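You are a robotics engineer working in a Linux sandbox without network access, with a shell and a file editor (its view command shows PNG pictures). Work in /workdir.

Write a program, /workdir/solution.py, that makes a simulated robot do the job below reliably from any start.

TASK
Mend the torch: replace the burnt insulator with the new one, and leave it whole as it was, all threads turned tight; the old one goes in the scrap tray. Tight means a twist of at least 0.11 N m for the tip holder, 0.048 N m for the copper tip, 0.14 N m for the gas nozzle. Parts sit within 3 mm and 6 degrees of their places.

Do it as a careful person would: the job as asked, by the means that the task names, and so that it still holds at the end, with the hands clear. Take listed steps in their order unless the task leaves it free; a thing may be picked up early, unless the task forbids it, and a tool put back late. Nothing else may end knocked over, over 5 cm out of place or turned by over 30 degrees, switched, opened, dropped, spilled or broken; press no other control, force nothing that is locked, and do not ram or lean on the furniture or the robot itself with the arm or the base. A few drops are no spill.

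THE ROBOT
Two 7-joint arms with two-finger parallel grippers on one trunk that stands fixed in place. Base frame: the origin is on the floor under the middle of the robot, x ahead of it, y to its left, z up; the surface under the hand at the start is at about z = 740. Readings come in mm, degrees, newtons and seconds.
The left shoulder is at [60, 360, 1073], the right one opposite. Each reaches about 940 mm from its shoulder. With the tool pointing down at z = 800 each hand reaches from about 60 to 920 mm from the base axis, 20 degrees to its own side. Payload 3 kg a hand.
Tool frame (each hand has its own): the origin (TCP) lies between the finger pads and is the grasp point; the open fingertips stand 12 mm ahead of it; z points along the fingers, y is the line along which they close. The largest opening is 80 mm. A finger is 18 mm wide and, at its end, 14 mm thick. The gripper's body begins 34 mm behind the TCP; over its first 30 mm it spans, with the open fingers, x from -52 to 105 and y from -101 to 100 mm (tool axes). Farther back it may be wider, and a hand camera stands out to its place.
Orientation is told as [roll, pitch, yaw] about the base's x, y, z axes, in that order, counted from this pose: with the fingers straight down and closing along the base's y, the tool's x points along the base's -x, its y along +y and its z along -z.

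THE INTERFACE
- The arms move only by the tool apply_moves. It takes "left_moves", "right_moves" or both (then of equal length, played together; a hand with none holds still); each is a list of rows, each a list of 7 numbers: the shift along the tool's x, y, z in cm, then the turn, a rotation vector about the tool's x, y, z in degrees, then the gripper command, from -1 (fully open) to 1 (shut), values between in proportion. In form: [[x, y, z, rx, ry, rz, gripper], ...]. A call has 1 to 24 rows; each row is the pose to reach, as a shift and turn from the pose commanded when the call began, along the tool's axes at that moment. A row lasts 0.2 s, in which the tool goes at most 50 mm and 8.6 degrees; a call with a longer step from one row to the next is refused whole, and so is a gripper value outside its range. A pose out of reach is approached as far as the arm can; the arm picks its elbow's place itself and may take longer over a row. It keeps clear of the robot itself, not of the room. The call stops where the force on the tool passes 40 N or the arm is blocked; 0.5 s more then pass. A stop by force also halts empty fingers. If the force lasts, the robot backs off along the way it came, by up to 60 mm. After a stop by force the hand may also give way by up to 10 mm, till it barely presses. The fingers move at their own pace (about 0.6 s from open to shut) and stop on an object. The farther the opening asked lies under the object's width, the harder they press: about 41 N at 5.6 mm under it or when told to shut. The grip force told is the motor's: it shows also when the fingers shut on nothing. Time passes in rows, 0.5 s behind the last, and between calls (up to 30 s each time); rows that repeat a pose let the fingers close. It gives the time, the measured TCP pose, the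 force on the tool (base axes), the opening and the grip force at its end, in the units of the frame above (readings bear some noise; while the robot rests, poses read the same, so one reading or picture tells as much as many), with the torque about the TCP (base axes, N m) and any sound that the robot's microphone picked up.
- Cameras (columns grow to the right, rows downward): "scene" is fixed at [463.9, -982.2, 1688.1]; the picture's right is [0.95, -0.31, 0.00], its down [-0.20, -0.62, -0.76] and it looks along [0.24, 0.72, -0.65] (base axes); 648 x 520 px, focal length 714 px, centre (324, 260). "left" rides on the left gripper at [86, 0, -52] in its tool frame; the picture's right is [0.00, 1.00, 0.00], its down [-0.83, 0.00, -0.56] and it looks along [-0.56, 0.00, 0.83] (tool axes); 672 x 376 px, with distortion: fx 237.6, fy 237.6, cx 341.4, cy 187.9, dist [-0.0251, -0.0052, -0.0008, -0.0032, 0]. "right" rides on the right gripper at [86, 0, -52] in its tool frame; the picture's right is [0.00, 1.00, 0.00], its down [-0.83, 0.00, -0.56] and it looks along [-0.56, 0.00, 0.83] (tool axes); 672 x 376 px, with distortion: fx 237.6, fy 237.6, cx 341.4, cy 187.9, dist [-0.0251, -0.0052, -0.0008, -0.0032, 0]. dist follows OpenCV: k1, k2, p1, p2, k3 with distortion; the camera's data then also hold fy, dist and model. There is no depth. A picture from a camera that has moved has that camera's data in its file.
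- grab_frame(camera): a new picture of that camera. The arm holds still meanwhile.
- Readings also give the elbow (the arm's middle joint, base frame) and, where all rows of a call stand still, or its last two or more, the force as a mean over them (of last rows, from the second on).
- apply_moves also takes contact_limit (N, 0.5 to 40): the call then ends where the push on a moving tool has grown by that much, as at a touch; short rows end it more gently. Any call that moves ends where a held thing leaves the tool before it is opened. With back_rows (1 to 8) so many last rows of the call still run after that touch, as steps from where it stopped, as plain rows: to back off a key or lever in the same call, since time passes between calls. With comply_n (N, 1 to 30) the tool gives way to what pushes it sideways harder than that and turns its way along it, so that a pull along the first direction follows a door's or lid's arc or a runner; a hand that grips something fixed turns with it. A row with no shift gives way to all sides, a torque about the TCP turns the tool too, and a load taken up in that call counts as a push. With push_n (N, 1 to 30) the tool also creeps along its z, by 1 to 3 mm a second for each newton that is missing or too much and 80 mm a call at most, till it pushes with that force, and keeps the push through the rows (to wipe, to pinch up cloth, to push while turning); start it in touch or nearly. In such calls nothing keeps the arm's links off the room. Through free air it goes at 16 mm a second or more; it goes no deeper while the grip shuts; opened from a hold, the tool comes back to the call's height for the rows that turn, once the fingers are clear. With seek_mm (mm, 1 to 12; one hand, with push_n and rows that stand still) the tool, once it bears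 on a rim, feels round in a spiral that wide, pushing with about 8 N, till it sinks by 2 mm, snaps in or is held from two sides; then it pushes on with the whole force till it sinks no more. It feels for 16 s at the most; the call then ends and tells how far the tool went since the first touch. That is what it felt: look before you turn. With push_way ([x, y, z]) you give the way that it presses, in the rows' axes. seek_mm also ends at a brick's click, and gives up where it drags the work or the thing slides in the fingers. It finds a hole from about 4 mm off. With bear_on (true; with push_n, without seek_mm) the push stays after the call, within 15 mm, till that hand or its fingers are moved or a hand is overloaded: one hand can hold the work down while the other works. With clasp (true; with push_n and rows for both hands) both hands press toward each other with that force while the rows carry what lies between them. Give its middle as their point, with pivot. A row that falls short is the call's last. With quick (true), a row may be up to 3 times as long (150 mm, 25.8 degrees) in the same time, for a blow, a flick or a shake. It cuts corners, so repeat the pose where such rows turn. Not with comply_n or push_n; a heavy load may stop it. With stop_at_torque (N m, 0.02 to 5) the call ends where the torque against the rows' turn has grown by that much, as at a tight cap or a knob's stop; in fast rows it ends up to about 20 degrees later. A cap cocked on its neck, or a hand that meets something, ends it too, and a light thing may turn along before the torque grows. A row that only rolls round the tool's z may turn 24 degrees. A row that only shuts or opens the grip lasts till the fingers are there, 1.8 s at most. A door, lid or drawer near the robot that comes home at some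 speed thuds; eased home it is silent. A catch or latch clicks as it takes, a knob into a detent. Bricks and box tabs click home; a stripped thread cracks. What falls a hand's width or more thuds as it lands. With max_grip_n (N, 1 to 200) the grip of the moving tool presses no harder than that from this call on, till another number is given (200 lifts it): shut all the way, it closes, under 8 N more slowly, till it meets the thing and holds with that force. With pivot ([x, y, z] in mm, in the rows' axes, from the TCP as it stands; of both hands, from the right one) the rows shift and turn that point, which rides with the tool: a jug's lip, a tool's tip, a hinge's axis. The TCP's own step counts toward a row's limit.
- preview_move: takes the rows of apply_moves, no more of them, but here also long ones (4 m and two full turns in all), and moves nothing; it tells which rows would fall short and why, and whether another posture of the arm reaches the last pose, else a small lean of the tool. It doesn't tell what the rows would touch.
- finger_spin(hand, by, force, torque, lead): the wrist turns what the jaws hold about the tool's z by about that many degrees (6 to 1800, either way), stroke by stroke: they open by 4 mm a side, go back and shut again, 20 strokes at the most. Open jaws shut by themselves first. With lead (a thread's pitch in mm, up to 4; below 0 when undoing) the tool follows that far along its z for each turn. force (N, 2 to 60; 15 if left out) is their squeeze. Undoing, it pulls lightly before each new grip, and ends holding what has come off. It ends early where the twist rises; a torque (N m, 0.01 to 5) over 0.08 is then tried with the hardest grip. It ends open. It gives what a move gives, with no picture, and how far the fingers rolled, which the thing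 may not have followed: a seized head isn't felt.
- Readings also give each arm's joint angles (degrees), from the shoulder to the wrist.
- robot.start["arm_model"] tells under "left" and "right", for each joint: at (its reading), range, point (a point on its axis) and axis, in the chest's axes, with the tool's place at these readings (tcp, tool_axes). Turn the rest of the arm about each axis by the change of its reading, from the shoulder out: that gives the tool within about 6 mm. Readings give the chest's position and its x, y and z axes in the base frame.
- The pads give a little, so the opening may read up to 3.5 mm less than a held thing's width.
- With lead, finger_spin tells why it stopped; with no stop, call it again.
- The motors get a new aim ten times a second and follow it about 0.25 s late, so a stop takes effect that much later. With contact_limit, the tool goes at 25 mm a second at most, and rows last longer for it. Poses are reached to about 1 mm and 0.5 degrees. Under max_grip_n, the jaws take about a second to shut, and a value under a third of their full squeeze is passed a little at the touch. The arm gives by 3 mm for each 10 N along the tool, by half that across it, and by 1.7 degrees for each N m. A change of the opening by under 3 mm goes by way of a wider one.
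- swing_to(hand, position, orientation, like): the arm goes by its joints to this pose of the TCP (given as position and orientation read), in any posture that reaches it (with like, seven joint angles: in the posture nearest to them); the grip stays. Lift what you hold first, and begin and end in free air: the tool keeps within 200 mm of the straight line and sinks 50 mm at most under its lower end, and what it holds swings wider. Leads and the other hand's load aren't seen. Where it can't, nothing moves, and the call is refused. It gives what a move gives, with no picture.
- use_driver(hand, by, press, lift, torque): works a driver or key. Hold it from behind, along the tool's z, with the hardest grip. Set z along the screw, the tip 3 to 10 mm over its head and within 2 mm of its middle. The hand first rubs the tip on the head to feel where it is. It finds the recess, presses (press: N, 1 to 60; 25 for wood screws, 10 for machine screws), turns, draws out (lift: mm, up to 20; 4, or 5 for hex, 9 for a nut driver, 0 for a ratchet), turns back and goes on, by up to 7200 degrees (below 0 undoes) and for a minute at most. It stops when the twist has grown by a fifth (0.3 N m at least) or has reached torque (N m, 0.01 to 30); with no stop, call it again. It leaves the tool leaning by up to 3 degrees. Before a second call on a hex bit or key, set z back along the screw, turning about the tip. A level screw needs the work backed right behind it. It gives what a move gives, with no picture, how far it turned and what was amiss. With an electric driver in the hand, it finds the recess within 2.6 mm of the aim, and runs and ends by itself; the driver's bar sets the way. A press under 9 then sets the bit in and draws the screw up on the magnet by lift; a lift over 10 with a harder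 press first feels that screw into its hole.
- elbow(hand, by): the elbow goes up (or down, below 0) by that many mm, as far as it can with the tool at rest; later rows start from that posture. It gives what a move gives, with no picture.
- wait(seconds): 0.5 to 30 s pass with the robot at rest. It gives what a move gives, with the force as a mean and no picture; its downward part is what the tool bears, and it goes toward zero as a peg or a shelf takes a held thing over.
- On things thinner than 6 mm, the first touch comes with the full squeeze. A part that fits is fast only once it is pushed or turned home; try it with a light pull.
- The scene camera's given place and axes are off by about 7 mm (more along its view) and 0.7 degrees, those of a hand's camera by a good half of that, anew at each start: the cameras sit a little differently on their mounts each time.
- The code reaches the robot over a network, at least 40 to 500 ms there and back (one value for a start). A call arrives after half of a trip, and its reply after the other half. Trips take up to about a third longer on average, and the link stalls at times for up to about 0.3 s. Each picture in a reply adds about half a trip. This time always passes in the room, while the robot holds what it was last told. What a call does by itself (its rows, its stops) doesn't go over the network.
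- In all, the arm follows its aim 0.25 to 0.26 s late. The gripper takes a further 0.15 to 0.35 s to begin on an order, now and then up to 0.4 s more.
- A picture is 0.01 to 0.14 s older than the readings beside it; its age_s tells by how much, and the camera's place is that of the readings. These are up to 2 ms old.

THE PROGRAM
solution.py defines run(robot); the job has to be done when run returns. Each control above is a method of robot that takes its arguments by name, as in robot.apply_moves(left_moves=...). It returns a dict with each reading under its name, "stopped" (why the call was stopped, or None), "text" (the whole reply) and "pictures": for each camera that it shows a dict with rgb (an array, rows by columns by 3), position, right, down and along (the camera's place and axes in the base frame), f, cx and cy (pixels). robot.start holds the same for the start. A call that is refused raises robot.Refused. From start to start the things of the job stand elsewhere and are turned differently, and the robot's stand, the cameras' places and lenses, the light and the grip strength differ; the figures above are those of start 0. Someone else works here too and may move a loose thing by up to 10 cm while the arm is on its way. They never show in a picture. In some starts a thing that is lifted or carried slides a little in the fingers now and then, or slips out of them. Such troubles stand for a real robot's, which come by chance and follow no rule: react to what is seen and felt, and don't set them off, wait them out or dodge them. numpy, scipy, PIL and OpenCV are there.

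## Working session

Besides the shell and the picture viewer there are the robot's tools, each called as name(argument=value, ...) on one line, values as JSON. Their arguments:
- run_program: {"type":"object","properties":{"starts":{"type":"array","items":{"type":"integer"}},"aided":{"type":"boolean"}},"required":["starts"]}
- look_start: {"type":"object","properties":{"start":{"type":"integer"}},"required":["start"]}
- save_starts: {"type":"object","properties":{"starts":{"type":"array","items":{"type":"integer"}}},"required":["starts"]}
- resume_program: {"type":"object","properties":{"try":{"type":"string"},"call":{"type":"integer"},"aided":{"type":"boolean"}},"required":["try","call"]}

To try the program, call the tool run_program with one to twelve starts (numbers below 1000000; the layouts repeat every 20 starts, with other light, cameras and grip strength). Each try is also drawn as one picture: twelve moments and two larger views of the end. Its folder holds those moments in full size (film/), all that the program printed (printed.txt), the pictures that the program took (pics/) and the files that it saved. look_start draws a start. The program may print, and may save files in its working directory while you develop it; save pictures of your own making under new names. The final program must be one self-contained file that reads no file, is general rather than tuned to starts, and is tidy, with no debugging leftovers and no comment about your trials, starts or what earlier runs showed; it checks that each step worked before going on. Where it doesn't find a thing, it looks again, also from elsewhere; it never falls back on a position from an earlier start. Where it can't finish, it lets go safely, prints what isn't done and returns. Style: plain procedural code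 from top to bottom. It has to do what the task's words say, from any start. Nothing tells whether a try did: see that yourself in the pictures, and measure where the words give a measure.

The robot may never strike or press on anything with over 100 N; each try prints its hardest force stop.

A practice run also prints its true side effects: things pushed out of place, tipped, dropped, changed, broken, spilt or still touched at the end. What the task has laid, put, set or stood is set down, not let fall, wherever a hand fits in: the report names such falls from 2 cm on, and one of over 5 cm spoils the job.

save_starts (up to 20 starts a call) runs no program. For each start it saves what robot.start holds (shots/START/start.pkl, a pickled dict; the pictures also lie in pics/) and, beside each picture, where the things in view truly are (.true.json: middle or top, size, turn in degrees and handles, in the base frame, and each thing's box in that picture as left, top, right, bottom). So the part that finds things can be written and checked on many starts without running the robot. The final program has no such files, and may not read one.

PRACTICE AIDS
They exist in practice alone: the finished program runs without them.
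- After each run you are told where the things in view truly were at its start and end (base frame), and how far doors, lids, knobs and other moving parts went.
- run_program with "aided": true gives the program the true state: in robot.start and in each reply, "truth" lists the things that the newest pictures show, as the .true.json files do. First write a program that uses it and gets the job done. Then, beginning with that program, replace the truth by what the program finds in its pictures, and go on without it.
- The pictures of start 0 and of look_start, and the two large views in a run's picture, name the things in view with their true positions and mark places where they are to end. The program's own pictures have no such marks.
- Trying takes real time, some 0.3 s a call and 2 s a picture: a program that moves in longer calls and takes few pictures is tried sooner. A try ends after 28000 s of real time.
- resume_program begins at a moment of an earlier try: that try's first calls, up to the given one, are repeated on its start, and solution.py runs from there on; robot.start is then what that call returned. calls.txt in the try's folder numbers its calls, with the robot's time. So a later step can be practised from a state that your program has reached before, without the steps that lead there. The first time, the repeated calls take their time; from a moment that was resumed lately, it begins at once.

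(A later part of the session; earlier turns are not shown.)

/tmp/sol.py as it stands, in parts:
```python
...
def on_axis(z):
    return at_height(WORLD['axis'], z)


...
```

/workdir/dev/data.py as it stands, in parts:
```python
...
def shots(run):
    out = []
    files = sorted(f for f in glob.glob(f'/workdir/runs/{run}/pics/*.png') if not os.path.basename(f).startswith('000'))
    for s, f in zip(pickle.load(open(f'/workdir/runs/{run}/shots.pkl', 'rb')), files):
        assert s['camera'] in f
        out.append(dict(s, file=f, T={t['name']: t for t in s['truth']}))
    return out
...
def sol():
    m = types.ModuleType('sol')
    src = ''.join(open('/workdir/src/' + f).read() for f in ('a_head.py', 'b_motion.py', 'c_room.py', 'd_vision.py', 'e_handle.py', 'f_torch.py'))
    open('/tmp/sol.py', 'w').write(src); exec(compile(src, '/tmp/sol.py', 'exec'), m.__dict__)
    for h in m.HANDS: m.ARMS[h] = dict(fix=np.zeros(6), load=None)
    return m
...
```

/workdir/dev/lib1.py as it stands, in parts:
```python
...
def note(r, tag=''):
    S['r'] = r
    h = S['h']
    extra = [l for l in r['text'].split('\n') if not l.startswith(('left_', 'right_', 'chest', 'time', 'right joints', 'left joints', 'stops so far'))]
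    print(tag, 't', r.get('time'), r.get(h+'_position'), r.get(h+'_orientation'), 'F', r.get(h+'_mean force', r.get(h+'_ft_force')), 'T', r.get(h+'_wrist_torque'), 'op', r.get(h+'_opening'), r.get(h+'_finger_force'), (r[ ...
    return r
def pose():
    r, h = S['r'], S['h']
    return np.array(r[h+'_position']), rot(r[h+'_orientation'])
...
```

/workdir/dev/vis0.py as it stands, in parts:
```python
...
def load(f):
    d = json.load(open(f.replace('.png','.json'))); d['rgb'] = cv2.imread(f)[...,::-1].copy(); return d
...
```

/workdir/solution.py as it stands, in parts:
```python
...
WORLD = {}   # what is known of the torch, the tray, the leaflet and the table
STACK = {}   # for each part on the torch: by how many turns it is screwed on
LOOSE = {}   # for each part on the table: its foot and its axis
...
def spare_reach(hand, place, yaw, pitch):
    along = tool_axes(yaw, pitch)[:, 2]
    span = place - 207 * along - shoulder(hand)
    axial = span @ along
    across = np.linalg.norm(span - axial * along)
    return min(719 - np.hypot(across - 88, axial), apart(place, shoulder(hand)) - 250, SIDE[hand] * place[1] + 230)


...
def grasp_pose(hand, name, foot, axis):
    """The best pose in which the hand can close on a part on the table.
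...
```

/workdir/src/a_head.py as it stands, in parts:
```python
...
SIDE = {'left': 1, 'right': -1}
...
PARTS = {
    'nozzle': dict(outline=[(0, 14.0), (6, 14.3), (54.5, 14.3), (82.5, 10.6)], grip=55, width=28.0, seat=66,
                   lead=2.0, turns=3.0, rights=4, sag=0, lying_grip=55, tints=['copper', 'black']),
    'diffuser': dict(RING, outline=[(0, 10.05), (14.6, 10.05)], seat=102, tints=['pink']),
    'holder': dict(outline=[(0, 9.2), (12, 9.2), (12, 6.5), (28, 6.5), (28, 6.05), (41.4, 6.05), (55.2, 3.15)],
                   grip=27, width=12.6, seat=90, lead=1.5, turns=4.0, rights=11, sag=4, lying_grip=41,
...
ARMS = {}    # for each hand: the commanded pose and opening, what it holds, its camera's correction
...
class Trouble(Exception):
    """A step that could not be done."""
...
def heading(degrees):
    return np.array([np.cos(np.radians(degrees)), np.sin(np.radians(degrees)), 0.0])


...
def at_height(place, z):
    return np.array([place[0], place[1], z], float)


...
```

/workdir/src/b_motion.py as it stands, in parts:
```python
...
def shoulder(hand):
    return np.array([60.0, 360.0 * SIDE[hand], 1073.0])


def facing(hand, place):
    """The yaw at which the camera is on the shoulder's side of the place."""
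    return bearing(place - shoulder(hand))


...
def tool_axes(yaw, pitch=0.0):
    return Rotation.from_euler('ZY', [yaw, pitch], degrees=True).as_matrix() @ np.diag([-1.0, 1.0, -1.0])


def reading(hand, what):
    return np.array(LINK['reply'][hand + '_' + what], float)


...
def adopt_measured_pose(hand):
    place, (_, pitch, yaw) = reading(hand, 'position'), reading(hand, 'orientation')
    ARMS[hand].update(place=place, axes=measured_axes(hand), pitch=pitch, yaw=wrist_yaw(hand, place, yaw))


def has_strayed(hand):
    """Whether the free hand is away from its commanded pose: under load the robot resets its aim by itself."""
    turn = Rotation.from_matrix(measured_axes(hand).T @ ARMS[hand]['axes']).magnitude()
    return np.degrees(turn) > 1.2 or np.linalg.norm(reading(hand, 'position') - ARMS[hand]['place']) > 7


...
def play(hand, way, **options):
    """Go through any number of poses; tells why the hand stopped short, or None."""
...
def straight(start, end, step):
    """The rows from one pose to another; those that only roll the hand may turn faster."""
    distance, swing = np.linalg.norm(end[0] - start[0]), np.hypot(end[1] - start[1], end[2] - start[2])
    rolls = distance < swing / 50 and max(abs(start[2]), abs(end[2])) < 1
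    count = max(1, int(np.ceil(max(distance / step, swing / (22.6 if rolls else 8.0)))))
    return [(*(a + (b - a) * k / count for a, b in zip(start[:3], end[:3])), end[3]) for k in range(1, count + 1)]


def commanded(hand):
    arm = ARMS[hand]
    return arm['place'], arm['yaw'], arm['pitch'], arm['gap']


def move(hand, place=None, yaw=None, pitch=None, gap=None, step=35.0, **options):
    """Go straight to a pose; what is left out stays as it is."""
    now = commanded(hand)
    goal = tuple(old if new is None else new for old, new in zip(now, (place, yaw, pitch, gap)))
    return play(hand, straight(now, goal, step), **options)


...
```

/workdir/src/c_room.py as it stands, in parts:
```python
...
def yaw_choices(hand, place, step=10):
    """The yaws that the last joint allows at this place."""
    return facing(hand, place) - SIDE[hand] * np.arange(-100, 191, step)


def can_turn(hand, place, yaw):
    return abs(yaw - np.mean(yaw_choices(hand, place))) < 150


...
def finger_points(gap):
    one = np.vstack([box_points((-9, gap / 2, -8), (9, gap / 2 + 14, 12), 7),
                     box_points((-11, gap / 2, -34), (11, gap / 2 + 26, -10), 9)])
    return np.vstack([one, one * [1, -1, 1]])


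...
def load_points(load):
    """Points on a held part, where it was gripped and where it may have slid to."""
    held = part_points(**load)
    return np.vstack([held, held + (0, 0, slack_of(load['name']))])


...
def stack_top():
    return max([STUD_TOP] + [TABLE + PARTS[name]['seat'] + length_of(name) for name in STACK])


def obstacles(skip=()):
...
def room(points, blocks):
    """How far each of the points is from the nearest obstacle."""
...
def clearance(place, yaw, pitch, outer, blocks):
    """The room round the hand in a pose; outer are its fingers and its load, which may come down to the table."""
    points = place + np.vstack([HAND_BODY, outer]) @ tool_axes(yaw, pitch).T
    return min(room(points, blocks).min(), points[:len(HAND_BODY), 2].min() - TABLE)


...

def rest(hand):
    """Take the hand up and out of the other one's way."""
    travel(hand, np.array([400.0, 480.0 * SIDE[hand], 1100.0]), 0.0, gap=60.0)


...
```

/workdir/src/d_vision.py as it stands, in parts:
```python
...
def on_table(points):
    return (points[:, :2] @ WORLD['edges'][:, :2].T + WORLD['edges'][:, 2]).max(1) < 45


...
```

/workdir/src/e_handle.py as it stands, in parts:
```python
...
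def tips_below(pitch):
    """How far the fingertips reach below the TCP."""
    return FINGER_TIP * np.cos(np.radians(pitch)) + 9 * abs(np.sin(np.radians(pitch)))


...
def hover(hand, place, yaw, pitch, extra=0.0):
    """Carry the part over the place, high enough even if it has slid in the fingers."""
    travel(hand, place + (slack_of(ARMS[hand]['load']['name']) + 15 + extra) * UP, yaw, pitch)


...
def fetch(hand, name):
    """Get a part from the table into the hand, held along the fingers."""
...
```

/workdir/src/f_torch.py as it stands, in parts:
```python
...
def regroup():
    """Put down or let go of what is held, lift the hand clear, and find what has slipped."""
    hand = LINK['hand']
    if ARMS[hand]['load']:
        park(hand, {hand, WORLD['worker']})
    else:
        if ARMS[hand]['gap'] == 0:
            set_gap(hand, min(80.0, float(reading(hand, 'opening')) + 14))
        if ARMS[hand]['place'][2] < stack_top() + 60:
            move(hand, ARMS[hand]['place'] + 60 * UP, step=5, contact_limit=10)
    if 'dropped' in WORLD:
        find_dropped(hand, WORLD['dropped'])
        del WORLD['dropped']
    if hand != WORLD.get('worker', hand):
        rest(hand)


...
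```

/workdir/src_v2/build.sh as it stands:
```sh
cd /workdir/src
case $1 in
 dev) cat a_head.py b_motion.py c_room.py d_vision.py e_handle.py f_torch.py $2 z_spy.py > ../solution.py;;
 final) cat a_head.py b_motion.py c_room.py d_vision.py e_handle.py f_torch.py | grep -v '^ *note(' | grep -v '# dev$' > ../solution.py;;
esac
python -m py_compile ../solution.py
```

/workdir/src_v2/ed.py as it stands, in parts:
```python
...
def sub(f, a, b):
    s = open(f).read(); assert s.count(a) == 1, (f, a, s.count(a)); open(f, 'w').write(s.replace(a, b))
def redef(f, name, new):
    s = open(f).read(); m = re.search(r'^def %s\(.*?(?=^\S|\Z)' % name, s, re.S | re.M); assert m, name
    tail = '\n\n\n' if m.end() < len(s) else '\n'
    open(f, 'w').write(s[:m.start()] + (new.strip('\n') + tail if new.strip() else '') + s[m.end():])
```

View /workdir/runs/031_start67/film.png

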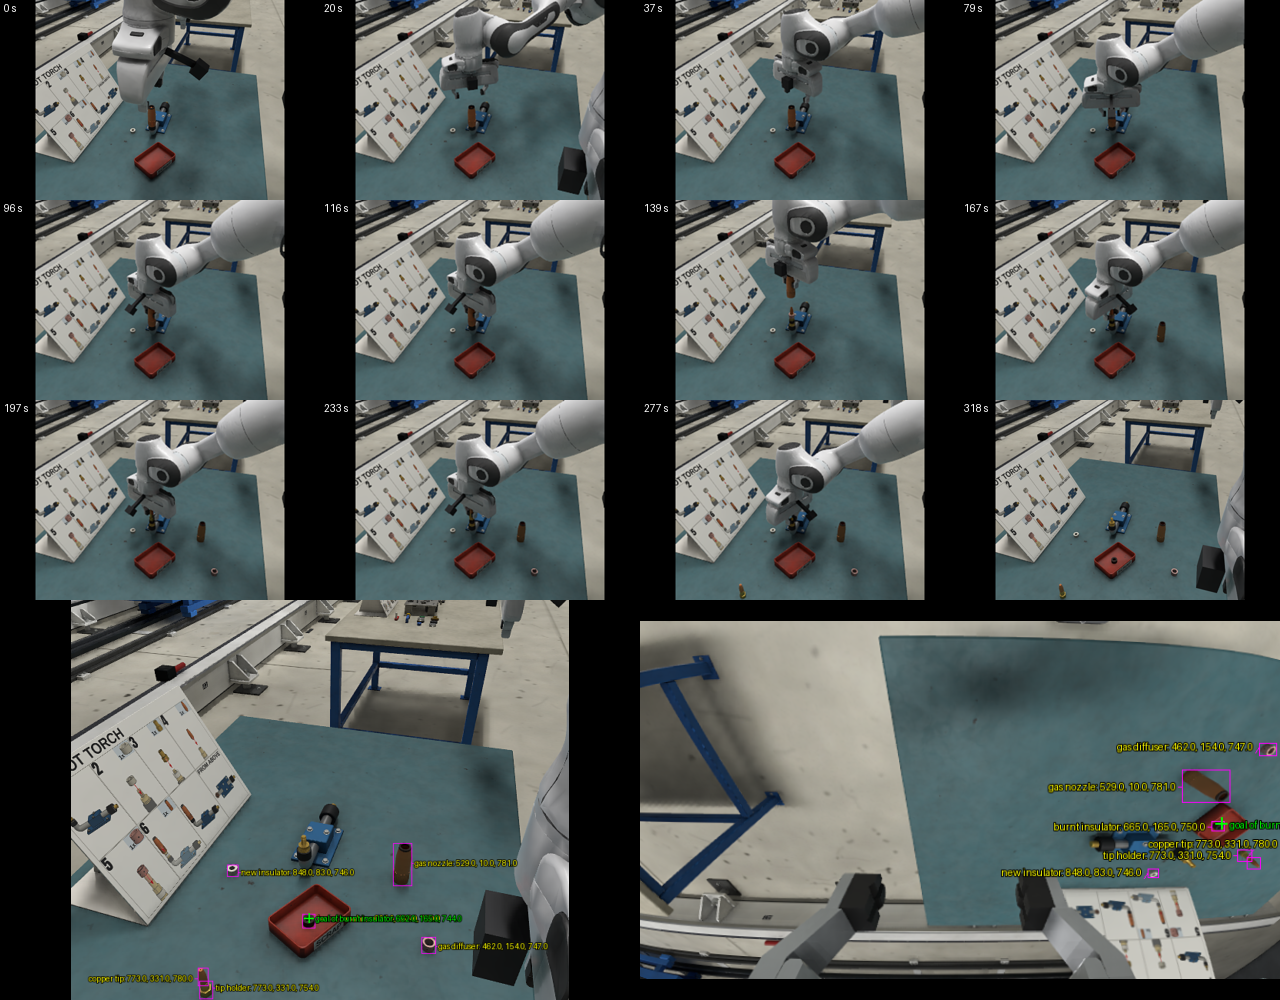

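```bash
cd /workdir; grep -n -E 'MOVED|PIC left pick_up|PIC left look_from' runs/030_start67/log.txt | cut -c1-220 | head; cat dev/data.py; cat > /tmp/t.py <<'E'
import sys; sys.path.insert(0,'/workdir/dev')
import pickle, numpy as np
import importlib.util
spec=importlib.util.spec_from_file_location('sol','/workdir/solution.py'); S=importlib.util.module_from_spec(spec); spec.loader.exec_module(S)
S.note=lambda *a:None
sh=pickle.load(open('/workdir/runs/031_start67/shots.pkl','rb'))[-1]
S.WORLD.update(sh['world'][0]); S.LOOSE.update(sh['world'][1]); S.STACK.update(sh['stack'])
S.LOOSE['new insulator']=(np.array([848.5,82.5,740]),S.UP)
print(S.WORLD['card'])
for h in S.HANDS: print(h,S.grasp_pose(h,'new insulator',*S.LOOSE['new insulator']))
for p,y,pi in (([810.5,52.4,804],-131.5,5.8),([811.8,54.2,860.1],-125.3,4.7),([808.5,58,909.9],-117.8,3.0)):
    print(S.spare_reach('left',np.array(p),y,pi))
E
python /tmp/t.py
```

```text
161:136 PIC left pick_up<fetch<take | nins [794, 43, 746] y-142 t0; thol [768, 331, 754] y24 t0; ctip [768, 331, 780] y24 t0; gnoz [529, 10, 781] y-26 t0; bins [662, 163, 750] y-90 t0; stra [662, 165, 755] y-118 t0
163:   # MOVED new insulator [  1.9   3.6 -10.1]
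165:138 PIC left look_from_side<pick_up<fetch | nins [794, 43, 746] y-142 t0; ctip [768, 331, 780] y24 t0; gnoz [529, 10, 781] y-26 t0; stra [662, 165, 755] y-118 t0
168:141 PIC left pick_up<fetch<take | nins [794, 43, 746] y-142 t0; gdif [460, 149, 747] y-98 t0; ctip [768, 331, 780] y24 t0; gnoz [529, 10, 781] y-26 t0; bins [662, 163, 750] y-90 t0; stra [662, 165, 755] y-118 t0
174:146 PIC left pick_up<fetch<take | nins [794, 44, 770] y-143 t0; ctip [768, 331, 780] y24 t0; gnoz [529, 10, 781] y-26 t0; bins [662, 163, 750] y-90 t0; stra [662, 165, 755] y-118 t0
187:157 PIC left look_from_side<pick_up<fetch | nins [520, 290, 746] y-13 t0; thol [768, 331, 754] y24 t0; ctip [768, 331, 780] y24 t0; gnoz [529, 10, 781] y-26 t0; bins [662, 163, 750] y-90 t0; stra [662, 165, 755] y-11
189:159 PIC left pick_up<fetch<take | nins [520, 290, 746] y-13 t0; gdif [460, 149, 747] y-98 t0; thol [768, 331, 754] y24 t0; ctip [768, 331, 780] y24 t0; gnoz [529, 10, 781] y-26 t0; bins [662, 163, 750] y-90 t0; stra 
195:164 PIC left pick_up<fetch<take | nins [519, 290, 770] y-13 t0; gdif [460, 149, 747] y-98 t0; ctip [768, 331, 780] y24 t0; gnoz [529, 10, 781] y-26 t0; stra [662, 165, 755] y-118 t0
210:178 PIC left look_from_side<pick_up<fetch | nins [710, 50, 824] y-29 t0; thol [768, 331, 754] y24 t0; ctip [768, 331, 780] y24 t0; gnoz [529, 10, 781] y-26 t0; stra [662, 165, 755] y-118 t0
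212:180 PIC left pick_up<fetch<take | nins [710, 50, 824] y-29 t0; thol [768, 331, 754] y24 t0; ctip [768, 331, 780] y24 t0; gnoz [529, 10, 781] y-26 t0; bins [662, 163, 750] y-90 t0; stra [662, 165, 755] y-118 t0
import pickle, json, cv2, glob, numpy as np, os
def loadpic(f):
    d = json.load(open(f.replace('.png', '.json'))); d['rgb'] = cv2.imread(f)[..., ::-1].copy()
    for k in ('position', 'right', 'down', 'along'): d[k] = np.array(d[k])
    return d
NAMES = {'nozzle': 'gas nozzle', 'diffuser': 'gas diffuser', 'holder': 'tip holder', 'burnt': 'burnt insulator', 'new': 'new insulator'}
def shots(run):
    out = []
    files = sorted(f for f in glob.glob(f'/workdir/runs/{run}/pics/*.png') if not os.path.basename(f).startswith('000'))
    for s, f in zip(pickle.load(open(f'/workdir/runs/{run}/shots.pkl', 'rb')), files):
        assert s['camera'] in f
        out.append(dict(s, file=f, T={t['name']: t for t in s['truth']}))
    return out
def layout(k):
    k %= 20
    return json.load(open(f'/workdir/runs/{"012" if k<10 else "013"}_start{k}/survey.json'))
import types
def sol():
    m = types.ModuleType('sol')
    src = ''.join(open('/workdir/src/' + f).read() for f in ('a_head.py', 'b_motion.py', 'c_room.py', 'd_vision.py', 'e_handle.py', 'f_torch.py'))
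    open('/tmp/sol.py', 'w').write(src); exec(compile(src, '/tmp/sol.py', 'exec'), m.__dict__)
    for h in m.HANDS: m.ARMS[h] = dict(fix=np.zeros(6), load=None)
    return m
def tile(s, view, name, foot, axis, size=260):
    uv = s.project(view, s.outline(name, view['at'], foot, axis, 2.0)[0][0]); c = (uv.max(0) + uv.min(0)) / 2; k = size / max(np.ptp(uv, axis=0)) / 1.4
    M = np.array([[k, 0, size / 2 - c[0] * k], [0, k, size / 2 - c[1] * k]]); im = cv2.warpAffine(view['rgb'], M, (size, size), flags=cv2.INTER_CUBIC)
    im = np.clip(im * 1.4, 0, 255).astype(np.uint8)
    for p in uv @ M[:, :2].T + M[:, 2]: cv2.circle(im, (int(round(p[0])), int(round(p[1]))), 1, (0, 255, 0), -1)
    return im
def sheet(ims, cols, out='/tmp/c.png'):
    ims = list(ims)
    while len(ims) % cols: ims.append(ims[0] * 0)
    cv2.imwrite(out, np.vstack([np.hstack(ims[i:i + cols]) for i in range(0, len(ims), cols)])[..., ::-1])
np.set_printoptions(precision=2, suppress=True, linewidth=200)
RUNS = ('015_start0','021_start1','021_start2','021_start6','021_start8','021_start9','021_start18')
def pose_of(s, x):
    h = x['camera']
    return np.array(x['reply'][h + '_position']), s.Rotation.from_euler('xyz', x['reply'][h + '_orientation'], degrees=True).as_matrix() @ np.diag([-1., 1, -1])
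def view_of(s, x):
    h = x['camera']; s.LINK['reply'] = x['reply']; s.ARMS[h] = dict(x['arm'])
    s.take_picture = lambda hand: s.make_view(loadpic(x['file']), hand)
    return s.look(h)
(array([927.41036152,  41.73752932, 740.        ]), np.float64(-1.5))
left (np.float64(5.289307387353006), array([848.5       ,  82.5       , 756.69383114]), np.float64(-19.38870646183985), -18)
right None
-0.5004637582036366
-0.9775588715164076
-0.39996337918319114
```

```bash
cd /workdir/src; cat > /tmp/e.py <<'E'
from ed import *
redef('c_room.py', 'travel', '''
def way_across(hand, start, end):
    """The corners of a way between two poses, and by how much it is out of reach.

    A turning hand may run out of reach half way, and then goes round nearer to its shoulder.
    """
    place, yaw, pitch = ((a + b) / 2 for a, b in zip(start[:3], end[:3]))
    inward = -heading(facing(hand, place))
    ways = [[start, end]] + [[start, (place + pull * inward, yaw, pitch, end[3]), end] for pull in (30, 60, 100, 150)]
    lacks = [max(0.0, -min(spare_reach(hand, *pose[:3]) for pose in through(way, 15))) for way in ways]
    return ways[np.argmin(lacks)], min(lacks)


def travel(hand, place, yaw, pitch=0.0, gap=None):
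    """Go up as far as the things on the way need, across, and down to the pose."""
    if has_strayed(hand):
        note('STRAYED', reading(hand, 'position') - ARMS[hand]['place'], reading(hand, 'orientation'), commanded(hand)[1:3])
        adopt_measured_pose(hand)
    arm, now = ARMS[hand], commanded(hand)
    gap = arm['gap'] if gap is None else gap
    outer = finger_points(PARTS[arm['load']['name']]['width'] if arm['load'] else max(gap, arm['gap']))
    if arm['load']:
        outer = np.vstack([outer, load_points(arm['load'])])
    blocks, options = obstacles(), []
    for z in min(now[0][2], place[2]) + np.arange(0, 400, 15):
        first, last = (at_height(end, max(z, end[2])) for end in (now[0], place))
        corners, lack = way_across(hand, (first, *now[1:]), (last, yaw, pitch, gap))
        if options and (lack or spare_reach(hand, first, *now[1:3]) < 0 < first[2] - now[0][2]):
            break
        options.append((min(clearance(*pose[:3], outer, blocks) for pose in through(corners, 15)), corners))
        if options[-1][0] >= 18:
            break
    free, corners = max(options, key=lambda option: option[0])
    if free < 4:
        raise Trouble('there is no free way for the %s hand' % hand)
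    step, first, last = 25.0 if arm['load'] else 40.0, corners[0][0], corners[-1][0]
    stop = move(hand, first, step=step) if first[2] > now[0][2] + 3 else None
    stop = stop or play(hand, through(corners, step))
    if last[2] > place[2]:
        stop = stop or move(hand, place, step=step)
    if stop and np.linalg.norm(reading(hand, 'position') - place) > 10:
        raise Trouble('the %s hand did not get through: %s' % (hand, stop))
''')
sub('b_motion.py', '''def commanded(hand):''', '''def through(corners, step):
    return [pose for start, end in zip(corners, corners[1:]) for pose in straight(start, end, step)]


def commanded(hand):''')
sub('f_torch.py', '''    if hand != WORLD.get('worker', hand):
        rest(hand)
''', '''    rest(hand)
''')
sub('f_torch.py', "lift the hand clear, and find what has slipped.", "find what has slipped, and take the hand clear for a new try.")
E
PYTHONPATH=. python /tmp/e.py && bash build.sh dev
cd /workdir/runs; cat > /tmp/mv.py <<'E'
import glob,pickle,numpy as np
for d in sorted(glob.glob('02[1-9]_*')+glob.glob('03*')):
    try: sh=pickle.load(open(d+'/shots.pkl','rb'))
    except Exception: continue
    last={}
    for s in sh:
        for t in s['truth']:
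            c=np.array(t['centre'],float); n=t['name']
            if n in last and n in('new insulator','scrap tray','leaflet','gas nozzle','gas diffuser','tip holder') and abs(c[2]-last[n][2])<1 and 12<np.linalg.norm(c-last[n])<130 and (n in('scrap tray','leaflet') or (n=='new insulator' and not last.get('held'))):
                print(d,n,last[n],c,round(np.linalg.norm(c-last[n])),'axis',s['axis'].round() if s['axis'] is not None else None,s['where'])
            if n=='new insulator' and c[2]>752: last['held']=True
            last[n]=c
E
python /tmp/mv.py
```

```text
Traceback (most recent call last):
  File "/tmp/mv.py", line 8, in <module>
    c=np.array(t['centre'],float); n=t['name']
               ~^^^^^^^^^^
KeyError: 'centre'
```

```bash
cd /workdir/runs; sed -i "s/            c=np.array(t\['centre'\],float)/            if 'centre' not in t: continue\n            c=np.array(t['centre'],float)/; s/        for t in s\['truth'\]:/        for t in s['truth']:/" /tmp/mv.py; sed -i "s/s\['axis'\].round() if s\['axis'\] is not None else None/np.round(s.get('axis')) if s.get('axis') is not None else None/" /tmp/mv.py; python /tmp/mv.py | cut -c1-200
```

```text
023_start4 new insulator [794. -89. 746.] [ 816. -161.  746.] 75 axis [710. -50. 740.] sight<pick_up<fetch
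023_start4 new insulator [ 816. -161.  746.] [ 821. -179.  746.] 19 axis [710. -50. 740.] sight<pick_up<fetch
024_start24 new insulator [794. -89. 746.] [ 781. -150.  746.] 62 axis [710. -50. 740.] sight<pick_up<fetch
028_start46 new insulator [ 567. -151.  746.] [ 603. -116.  746.] 50 axis [710.   0. 740.] look_from_side<pick_up<fetch
029_start51 new insulator [ 669. -184.  746.] [ 571. -194.  746.] 99 axis [760. -50. 740.] pick_up<fetch<take
031_start67 new insulator [794.  43. 746.] [848.  83. 746.] 67 axis [710.  50. 740.] pick_up<fetch<take
```

```bash
mkdir -p /workdir/dev; cd /workdir/dev; cat > t_fetch.py <<'E'
import sys, glob, pickle, copy, numpy as np
from data import sol
from multiprocessing import Pool
def states():
    out = {}
    for d in sorted(glob.glob('/workdir/runs/02[679]_*') + glob.glob('/workdir/runs/03*')+glob.glob('/workdir/runs/024*')):
        k = int(d.split('start')[1]) % 20
        try: sh = pickle.load(open(d + '/shots.pkl', 'rb'))
        except Exception: continue
        for s in sh:
            if 'put_in_tray<scrap' == s['where'][:17] and 'edges' in s['world'][0] and 'new insulator' in s['world'][1]:
                t = [t for x in sh[:12] for t in x['truth'] if t['name'] == 'new insulator']
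                if t: out[k] = (s, np.array(t[0]['centre'], float))
                break
    return out
ST = states()
def trial(a):
    k, seed = a
    s, c0 = ST[k]; S = sol(); S.note = lambda *a: None
    rng = np.random.default_rng(seed * 100 + k)
    S.WORLD.update(copy.deepcopy(s['world'][0])); S.LOOSE.update(copy.deepcopy(s['world'][1])); S.STACK.update(s['stack'])
    N = 'new insulator'; S.LOOSE[N] = (S.at_height(c0, 740), S.UP)
    w = S.WORLD['worker']
    for _ in range(1000):
        true = S.at_height(c0, 740) + rng.uniform(40, 100) * S.heading(rng.uniform(0, 360))
        m, yaw = S.WORLD['tray']
        intray = (np.abs(np.array([S.heading(yaw), S.heading(yaw + 90)]) @ (true - m)) < S.TRAY_HALF + 10).all()
        if S.room(np.array([true + 6 * S.UP]), S.obstacles(skip=[N]))[0] > 10 + MARGIN and not intray and S.on_table(true[None])[0]: break
    T = dict(foot=true)
    for h in S.HANDS:
        S.ARMS[h] = dict(place=np.array([400., 480 * S.SIDE[h], 1100]), yaw=0., pitch=0., axes=S.tool_axes(0), gap=60., load=None, fix=np.zeros(8))
    if s['camera'] == w: S.ARMS[w].update({q: s['arm'][q] for q in ('place', 'yaw', 'pitch', 'axes', 'gap')})
    log = dict(free=99, calls=0, other=False)
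    def send(hand, way, **o):
        arm = S.ARMS[hand]; log['calls'] += 1; log['other'] |= hand != w
        for p in way:
            if S.spare_reach(hand, *p[:3]) < -1: return 'out of reach'
            if not S.can_turn(hand, p[0], p[1]): log['turn'] = True
            arm.update(place=np.array(p[0], float), yaw=p[1], pitch=p[2], axes=S.tool_axes(p[1], p[2]), gap=p[3])
            log['free'] = min(log['free'], S.clearance(*p[:3], S.finger_points(max(p[3], 20)), S.obstacles(skip=[N])))
    S.send = send
    S.reading = lambda h, what: S.ARMS[h]['place'] if what == 'position' else np.array(20.0)
    S.has_strayed = lambda h: False
    S.look = lambda h: 1
    S.is_bare = lambda *a: True
    def sight(hand, name, views=None):
        if not T.get('seen'): S.LOOSE[name] = (T['foot'], S.UP); T['seen'] = 1
    S.sight = sight
    def lower(hand, z, **o):
        S.move(hand, S.at_height(S.ARMS[hand]['place'], z + 12)); return True
    S.lower_until_touch = lower
    try:
        S.fetch(w, N)
        S.hover(w, S.on_axis(S.stack_top() + 19), S.facing(w, S.WORLD['axis']), 0.0); res = 'ok'
    except S.Trouble as t: res = str(t)
    return k, seed, res, true[:2].round(), S.WORLD['axis'][:2].round(), round(S.room(np.array([true + 6 * S.UP]), S.obstacles(skip=[N]))[0] - 10), log
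MARGIN = 10
if __name__ == '__main__':
    print(sorted(ST))
    with Pool() as p: R = p.map(trial, [(k, s) for k in ST for s in range(int(sys.argv[1]))])
    for r in R:
        if r[2] != 'ok' or r[-1]['free'] < 3 or r[-1].get('turn'): print(r)
    print(len(R), 'trials', sum(r[2] != 'ok' for r in R), 'failed', sum(r[-1]['other'] for r in R), 'used the other hand')
E
nproc; time OMP_NUM_THREADS=1 OPENBLAS_NUM_THREADS=1 python t_fetch.py 15
```

```text
2
[0, 1, 2, 3, 4, 5, 6, 7, 8, 9, 10, 11, 12, 13, 14, 15, 16, 17, 18, 19]
(7, 6, 'the new insulator is out of reach', array([893.,  50.]), array([710.,  50.]), 25, {'free': np.float64(18.454244649054477), 'calls': 12, 'other': True})
(7, 11, 'the new insulator is out of reach', array([874.,   2.]), array([710.,  50.]), 43, {'free': np.float64(18.454244649054477), 'calls': 13, 'other': True})
(11, 12, 'the new insulator is out of reach', array([ 721., -228.]), array([760., -50.]), 11, {'free': np.float64(18.10639263141478), 'calls': 10, 'other': True})
(16, 3, 'the new insulator is out of reach', array([691., -66.]), array([ 710., -100.]), 16, {'free': np.float64(20.805797468856497), 'calls': 11, 'other': True})
(18, 5, 'the new insulator is out of reach', array([689.,  66.]), array([660.,  50.]), 10, {'free': np.float64(12.498232062674795), 'calls': 11, 'other': True})
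(18, 11, 'the new insulator is out of reach', array([682.,  92.]), array([660.,  50.]), 25, {'free': np.float64(12.498232062674795), 'calls': 12, 'other': True})
(1, 0, 'the new insulator is out of reach', array([908., -22.]), array([ 810., -100.]), 13, {'free': np.float64(17.032277843156844), 'calls': 12, 'other': True})
(1, 6, 'the new insulator is out of reach', array([862., -77.]), array([ 810., -100.]), 34, {'free': np.float64(17.032277843156844), 'calls': 12, 'other': True})
(1, 9, 'the new insulator is out of reach', array([878., -48.]), array([ 810., -100.]), 41, {'free': np.float64(17.032277843156844), 'calls': 12, 'other': True})
(1, 10, 'the new insulator is out of reach', array([873., -40.]), array([ 810., -100.]), 46, {'free': np.float64(17.032277843156844), 'calls': 12, 'other': True})
(1, 11, 'the new insulator is out of reach', array([925.,  40.]), array([ 810., -100.]), 34, {'free': np.float64(17.032277843156844), 'calls': 12, 'other': True})
(1, 13, 'the new insulator is out of reach', array([866., -33.]), array([ 810., -100.]), 53, {'free': np.float64(17.032277843156844), 'calls': 12, 'other': True})
(3, 4, 'the new insulator is out of reach', array([911.,  20.]), array([ 810., -100.]), 90, {'free': np.float64(73.660529112972), 'calls': 7, 'other': True})
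(3, 7, 'the new insulator is out of reach', array([875., -28.]), array([ 810., -100.]), 75, {'free': np.float64(73.660529112972), 'calls': 7, 'other': True})
(3, 13, 'the new insulator is out of reach', array([916.,  99.]), array([ 810., -100.]), 93, {'free': np.float64(73.660529112972), 'calls': 7, 'other': True})
(3, 14, 'the new insulator is out of reach', array([904.,  88.]), array([ 810., -100.]), 103, {'free': np.float64(73.660529112972), 'calls': 7, 'other': True})
(4, 4, 'the new insulator is out of reach', array([747., -45.]), array([710., -50.]), 15, {'free': np.float64(20.364667308699033), 'calls': 12, 'other': True})
(4, 8, 'the new insulator is out of reach', array([785., -22.]), array([710., -50.]), 18, {'free': np.float64(20.364667308699033), 'calls': 12, 'other': True})
(4, 12, 'the new insulator is out of reach', array([839., -21.]), array([710., -50.]), 24, {'free': np.float64(20.364667308699033), 'calls': 12, 'other': True})
(5, 1, 'the new insulator is out of reach', array([910., -84.]), array([760.,  -0.]), 34, {'free': np.float64(19.003115462235932), 'calls': 10, 'other': True})
(5, 2, 'the new insulator is out of reach', array([845.,  14.]), array([760.,  -0.]), 52, {'free': np.float64(18.127973071233004), 'calls': 10, 'other': True})
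(5, 4, 'the new insulator is out of reach', array([858.,   9.]), array([760.,  -0.]), 60, {'free': np.float64(22.68814749979286), 'calls': 11, 'other': True})
(5, 7, 'the new insulator is out of reach', array([891., -47.]), array([760.,  -0.]), 53, {'free': np.float64(20.115147617801124), 'calls': 10, 'other': True})
(5, 11, 'the new insulator is out of reach', array([877., -26.]), array([760.,  -0.]), 66, {'free': np.float64(22.68814749979286), 'calls': 11, 'other': True})
(5, 12, 'the new insulator is out of reach', array([892., -15.]), array([760.,  -0.]), 53, {'free': np.float64(22.68814749979286), 'calls': 11, 'other': True})
(5, 14, 'the new insulator is out of reach', array([836., -20.]), array([760.,  -0.]), 26, {'free': np.float64(22.68814749979286), 'calls': 11, 'other': True})
300 trials 26 failed 34 used the other hand
real	1m58.832s
user	3m47.218s
sys	0m0.413s
```

```bash
cd /workdir/dev; cat > t_grasp.py <<'E'
from t_fetch import *
cases=[(7,893,50),(7,874,2),(11,721,-228),(16,691,-66),(18,689,66),(18,682,92),(1,908,-22),(1,862,-77),(1,878,-48),(1,873,-40),(1,925,40),(1,866,-33),(3,911,20),(3,875,-28),(3,916,99),(3,904,88),(4,747,-45),(4,785,-22),(4,839,-21),(5,910,-84),(5,845,14),(5,858,9),(5,891,-47),(5,877,-26),(5,892,-15),(5,836,-20)]
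def f(c):
    k,x,y=c; s,c0=ST[k]; S=sol(); S.WORLD.update(s['world'][0]); S.LOOSE.update(s['world'][1]); S.STACK.update(s['stack'])
    N='new insulator'; blocks=S.obstacles(skip=[N]); out=[]
    for h in S.HANDS:
        point=np.array([x,y,755.]); best=(-99,); br=-999
        F=S.finger_points(34)
        for yaw in S.yaw_choices(h,point,5):
            for pitch in range(-27,58,3):
                p=S.at_height(point,max(755,740+S.tips_below(pitch)+2.5)); r=S.spare_reach(h,p,yaw,pitch); br=max(br,r)
                if r<2: continue
                fr=S.clearance(p,yaw,pitch,F,blocks)
                if fr>best[0]: best=(round(fr,1),round(yaw-S.facing(h,point)),pitch,round(r))
        out.append((h,best,'reach',round(br)))
    return c,S.WORLD['card'][0][:2].round(),out
if __name__=='__main__':
    with Pool() as p:
        for r in p.map(f,cases): print(str(r).replace('np.float64',''))
E
time OMP_NUM_THREADS=1 python t_grasp.py
```

```text
((7, 893, 50), array([927.,  42.]), [('left', (-99,), 'reach', 1), ('right', (-99,), 'reach', -37)])
((7, 874, 2), array([927.,  42.]), [('left', (-99,), 'reach', 0), ('right', (-99,), 'reach', -1)])
((11, 721, -228), array([ 858., -180.]), [('left', ((0.0), -155, 51, 2), 'reach', 2), ('right', ((1.0), 10, 0, 123), 'reach', 200)])
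((16, 691, -66), array([910., -72.]), [('left', ((2.2), -70, -27, 57), 'reach', 120), ('right', ((3.5), 55, 18, 63), 'reach', 180)])
((18, 689, 66), array([729., 122.]), [('left', ((-0.0), 90, 18, 99), 'reach', 181), ('right', ((0.0), -5, 9, 7), 'reach', 121)])
((18, 682, 92), array([729., 122.]), [('left', ((2.7), 45, 9, 97), 'reach', 197), ('right', ((1.5), 100, 51, 26), 'reach', 113)])
((1, 908, -22), array([ 920., -222.]), [('left', (-99,), 'reach', -38), ('right', (-99,), 'reach', -22)])
((1, 862, -77), array([ 920., -222.]), [('left', (-99,), 'reach', -22), ('right', ((-2.4), 5, -21, 8), 'reach', 37)])
((1, 878, -48), array([ 920., -222.]), [('left', (-99,), 'reach', -23), ('right', ((1.7), 175, 39, 10), 'reach', 13)])
((1, 873, -40), array([ 920., -222.]), [('left', (-99,), 'reach', -16), ('right', ((2.6), 180, 33, 6), 'reach', 15)])
((1, 925, 40), array([ 920., -222.]), [('left', (-99,), 'reach', -31), ('right', (-99,), 'reach', -60)])
((1, 866, -33), array([ 920., -222.]), [('left', (-99,), 'reach', -7), ('right', ((4.3), 185, 30, 5), 'reach', 19)])
((3, 911, 20), array([ 997., -151.]), [('left', (-99,), 'reach', -25), ('right', (-99,), 'reach', -40)])
((3, 875, -28), array([ 997., -151.]), [('left', (-99,), 'reach', -12), ('right', ((3.7), 170, 36, 3), 'reach', 9)])
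((3, 916, 99), array([ 997., -151.]), [('left', (-99,), 'reach', -5), ('right', (-99,), 'reach', -77)])
((3, 904, 88), array([ 997., -151.]), [('left', ((12.4), -170, 45, 2), 'reach', 3), ('right', (-99,), 'reach', -62)])
((4, 747, -45), array([ 880., -164.]), [('left', ((-3.3), 40, -3, 8), 'reach', 86), ('right', ((0.0), -50, 12, 15), 'reach', 125)])
((4, 785, -22), array([ 880., -164.]), [('left', ((0.0), 25, -27, 44), 'reach', 66), ('right', ((0.0), -60, -6, 8), 'reach', 84)])
((4, 839, -21), array([ 880., -164.]), [('left', ((1.8), -155, 33, 6), 'reach', 21), ('right', ((2.5), 185, 33, 29), 'reach', 38)])
((5, 910, -84), array([954.,  90.]), [('left', (-99,), 'reach', -66), ('right', (-99,), 'reach', -4)])
((5, 845, 14), array([954.,  90.]), [('left', ((0.9), 15, -24, 5), 'reach', 30), ('right', ((1.0), 185, 33, 10), 'reach', 19)])
((5, 858, 9), array([954.,  90.]), [('left', ((3.5), -170, 30, 3), 'reach', 17), ('right', ((3.3), 180, 36, 4), 'reach', 10)])
((5, 891, -47), array([954.,  90.]), [('left', (-99,), 'reach', -34), ('right', (-99,), 'reach', 1)])
((5, 877, -26), array([954.,  90.]), [('left', (-99,), 'reach', -13), ('right', ((5.9), 160, 42, 2), 'reach', 7)])
((5, 892, -15), array([954.,  90.]), [('left', (-99,), 'reach', -22), ('right', (-99,), 'reach', -11)])
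((5, 836, -20), array([954.,  90.]), [('left', ((0.0), -10, -27, 6), 'reach', 24), ('right', ((6.1), 170, 18, 3), 'reach', 40)])
real	0m9.291s
user	0m17.363s
sys	0m0.231s
```

run_program(starts=[67,68,69,70,71,72], aided=true)

```text
start 67: the program ran to its end; ended at 627 s after 341 calls; force stops 0; side effects: none; picture: runs/032_start67/film.png
truly, at the start (base frame, mm): new insulator middle [794.0, 43.0, 746.0], turned -142.0 degrees; gas nozzle middle [710.0, 50.0, 847.0], turned -90.0 degrees; scrap top [662.0, 165.0, 744.0], turned -118.0 degrees; scrap tray middle [662.0, 165.0, 755.0], turned -118.0 degrees
truly, at the end (base frame, mm): copper tip middle [710.0, 50.0, 870.0], turned -99.0 degrees; gas nozzle middle [710.0, 50.0, 847.0], turned 77.0 degrees; burnt insulator middle [663.0, 163.0, 750.0], turned -89.0 degrees; scrap top [662.0, 165.0, 744.0], turned -118.0 degrees
The torch is mended.

start 68: the program ran to its end; ended at 549 s after 290 calls; force stops 0; side effects: none; picture: runs/032_start68/film.png
truly, at the start (base frame, mm): new insulator middle [669.0, -237.0, 746.0], turned 54.0 degrees; gas nozzle middle [760.0, -100.0, 847.0], turned -90.0 degrees; scrap top [681.0, 12.0, 744.0], turned -153.0 degrees; scrap tray middle [681.0, 12.0, 755.0], turned -153.0 degrees
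truly, at the end (base frame, mm): new insulator middle [760.0, -101.0, 824.0], turned 62.0 degrees; copper tip middle [760.0, -100.0, 870.0], turned 77.0 degrees; gas nozzle middle [760.0, -100.0, 847.0], turned -82.0 degrees; burnt insulator middle [685.0, 10.0, 750.0], turned -150.0 degrees; scrap top [681.0, 12.0, 744.0], turned -153.0 degrees
SLID nozzle [ 1.2 -0.3  3.2] 0 pic 53
The torch is mended.

start 69: the program ran to its end; ended at 647 s after 309 calls; force stops 0; side effects: none; picture: runs/032_start69/film.png
truly, at the start (base frame, mm): new insulator middle [829.0, -190.0, 746.0], turned 105.0 degrees; gas nozzle middle [760.0, 0.0, 847.0], turned -90.0 degrees; scrap top [669.0, 62.0, 744.0], turned 65.0 degrees
truly, at the end (base frame, mm): new insulator middle [760.0, 0.0, 824.0], turned -32.0 degrees; copper tip middle [760.0, 0.0, 870.0], turned 64.0 degrees; gas nozzle middle [760.0, 0.0, 847.0], turned -83.0 degrees; burnt insulator middle [672.0, 62.0, 750.0], turned -137.0 degrees; scrap top [669.0, 62.0, 744.0], turned 65.0 degrees
The torch is mended.

start 70: the program ran to its end; ended at 667 s after 308 calls; force stops 0; side effects: none; picture: runs/032_start70/film.png
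truly, at the start (base frame, mm): new insulator middle [554.0, -133.0, 746.0], turned 167.0 degrees; copper tip middle [660.0, -50.0, 870.0], turned -90.0 degrees; gas nozzle middle [660.0, -50.0, 847.0], turned -90.0 degrees; scrap top [700.0, 24.0, 744.0], turned -6.0 degrees; scrap tray middle [700.0, 24.0, 755.0], turned -6.0 degrees
truly, at the end (base frame, mm): new insulator middle [660.0, -51.0, 824.0], turned 178.0 degrees; copper tip middle [660.0, -50.0, 870.0], turned 66.0 degrees; gas nozzle middle [660.0, -50.0, 847.0], turned -83.0 degrees; burnt insulator middle [701.0, 23.0, 750.0], turned -20.0 degrees; scrap top [700.0, 24.0, 744.0], turned -6.0 degrees
The torch is mended.

start 71: the program ran to its end; ended at 609 s after 331 calls; force stops 0; side effects: none; picture: runs/032_start71/film.png
truly, at the start (base frame, mm): new insulator middle [669.0, -184.0, 746.0], turned 126.0 degrees; copper tip middle [760.0, -50.0, 870.0], turned -90.0 degrees; gas nozzle middle [760.0, -50.0, 847.0], turned -90.0 degrees; scrap top [733.0, 47.0, 744.0], turned 87.0 degrees
truly, at the end (base frame, mm): new insulator middle [760.0, -51.0, 824.0], turned 132.0 degrees; copper tip middle [760.0, -50.0, 870.0], turned 47.0 degrees; gas nozzle middle [760.0, -50.0, 847.0], turned -83.0 degrees; burnt insulator middle [732.0, 44.0, 750.0], turned -127.0 degrees; scrap top [733.0, 47.0, 744.0], turned 87.0 degrees
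MOVED new insulator [-4.7 -0.7  0. ]
SLID holder [ 0.1 -1.7 34.8] 2 pic 157
SLID holder [ 0.6 -2.2 34.5] 2 pic 161
SLID holder [ 0.3 -0.3 35.5] -1 pic 165
Trouble: the holder does not go down to its seat
Trouble: the holder slipped from the fingers
MOVED diffuser [ 82.2 -27.3   0. ]
The torch is mended.

start 72: the program ran to its end; ended at 563 s after 308 calls; force stops 0; side effects: none; picture: runs/032_start72/film.png
truly, at the start (base frame, mm): new insulator middle [576.0, 103.0, 746.0], turned -116.0 degrees; copper tip middle [610.0, 50.0, 870.0], turned -90.0 degrees; gas nozzle middle [610.0, 50.0, 847.0], turned -90.0 degrees; scrap top [452.0, 167.0, 744.0], turned 99.0 degrees; scrap tray middle [452.0, 167.0, 755.0], turned 99.0 degrees
truly, at the end (base frame, mm): copper tip middle [610.0, 50.0, 870.0], turned 73.0 degrees; gas nozzle middle [610.0, 50.0, 847.0], turned -89.0 degrees; burnt insulator middle [449.0, 168.0, 750.0], turned -91.0 degrees; scrap top [452.0, 167.0, 744.0], turned 99.0 degrees
The torch is mended.
```

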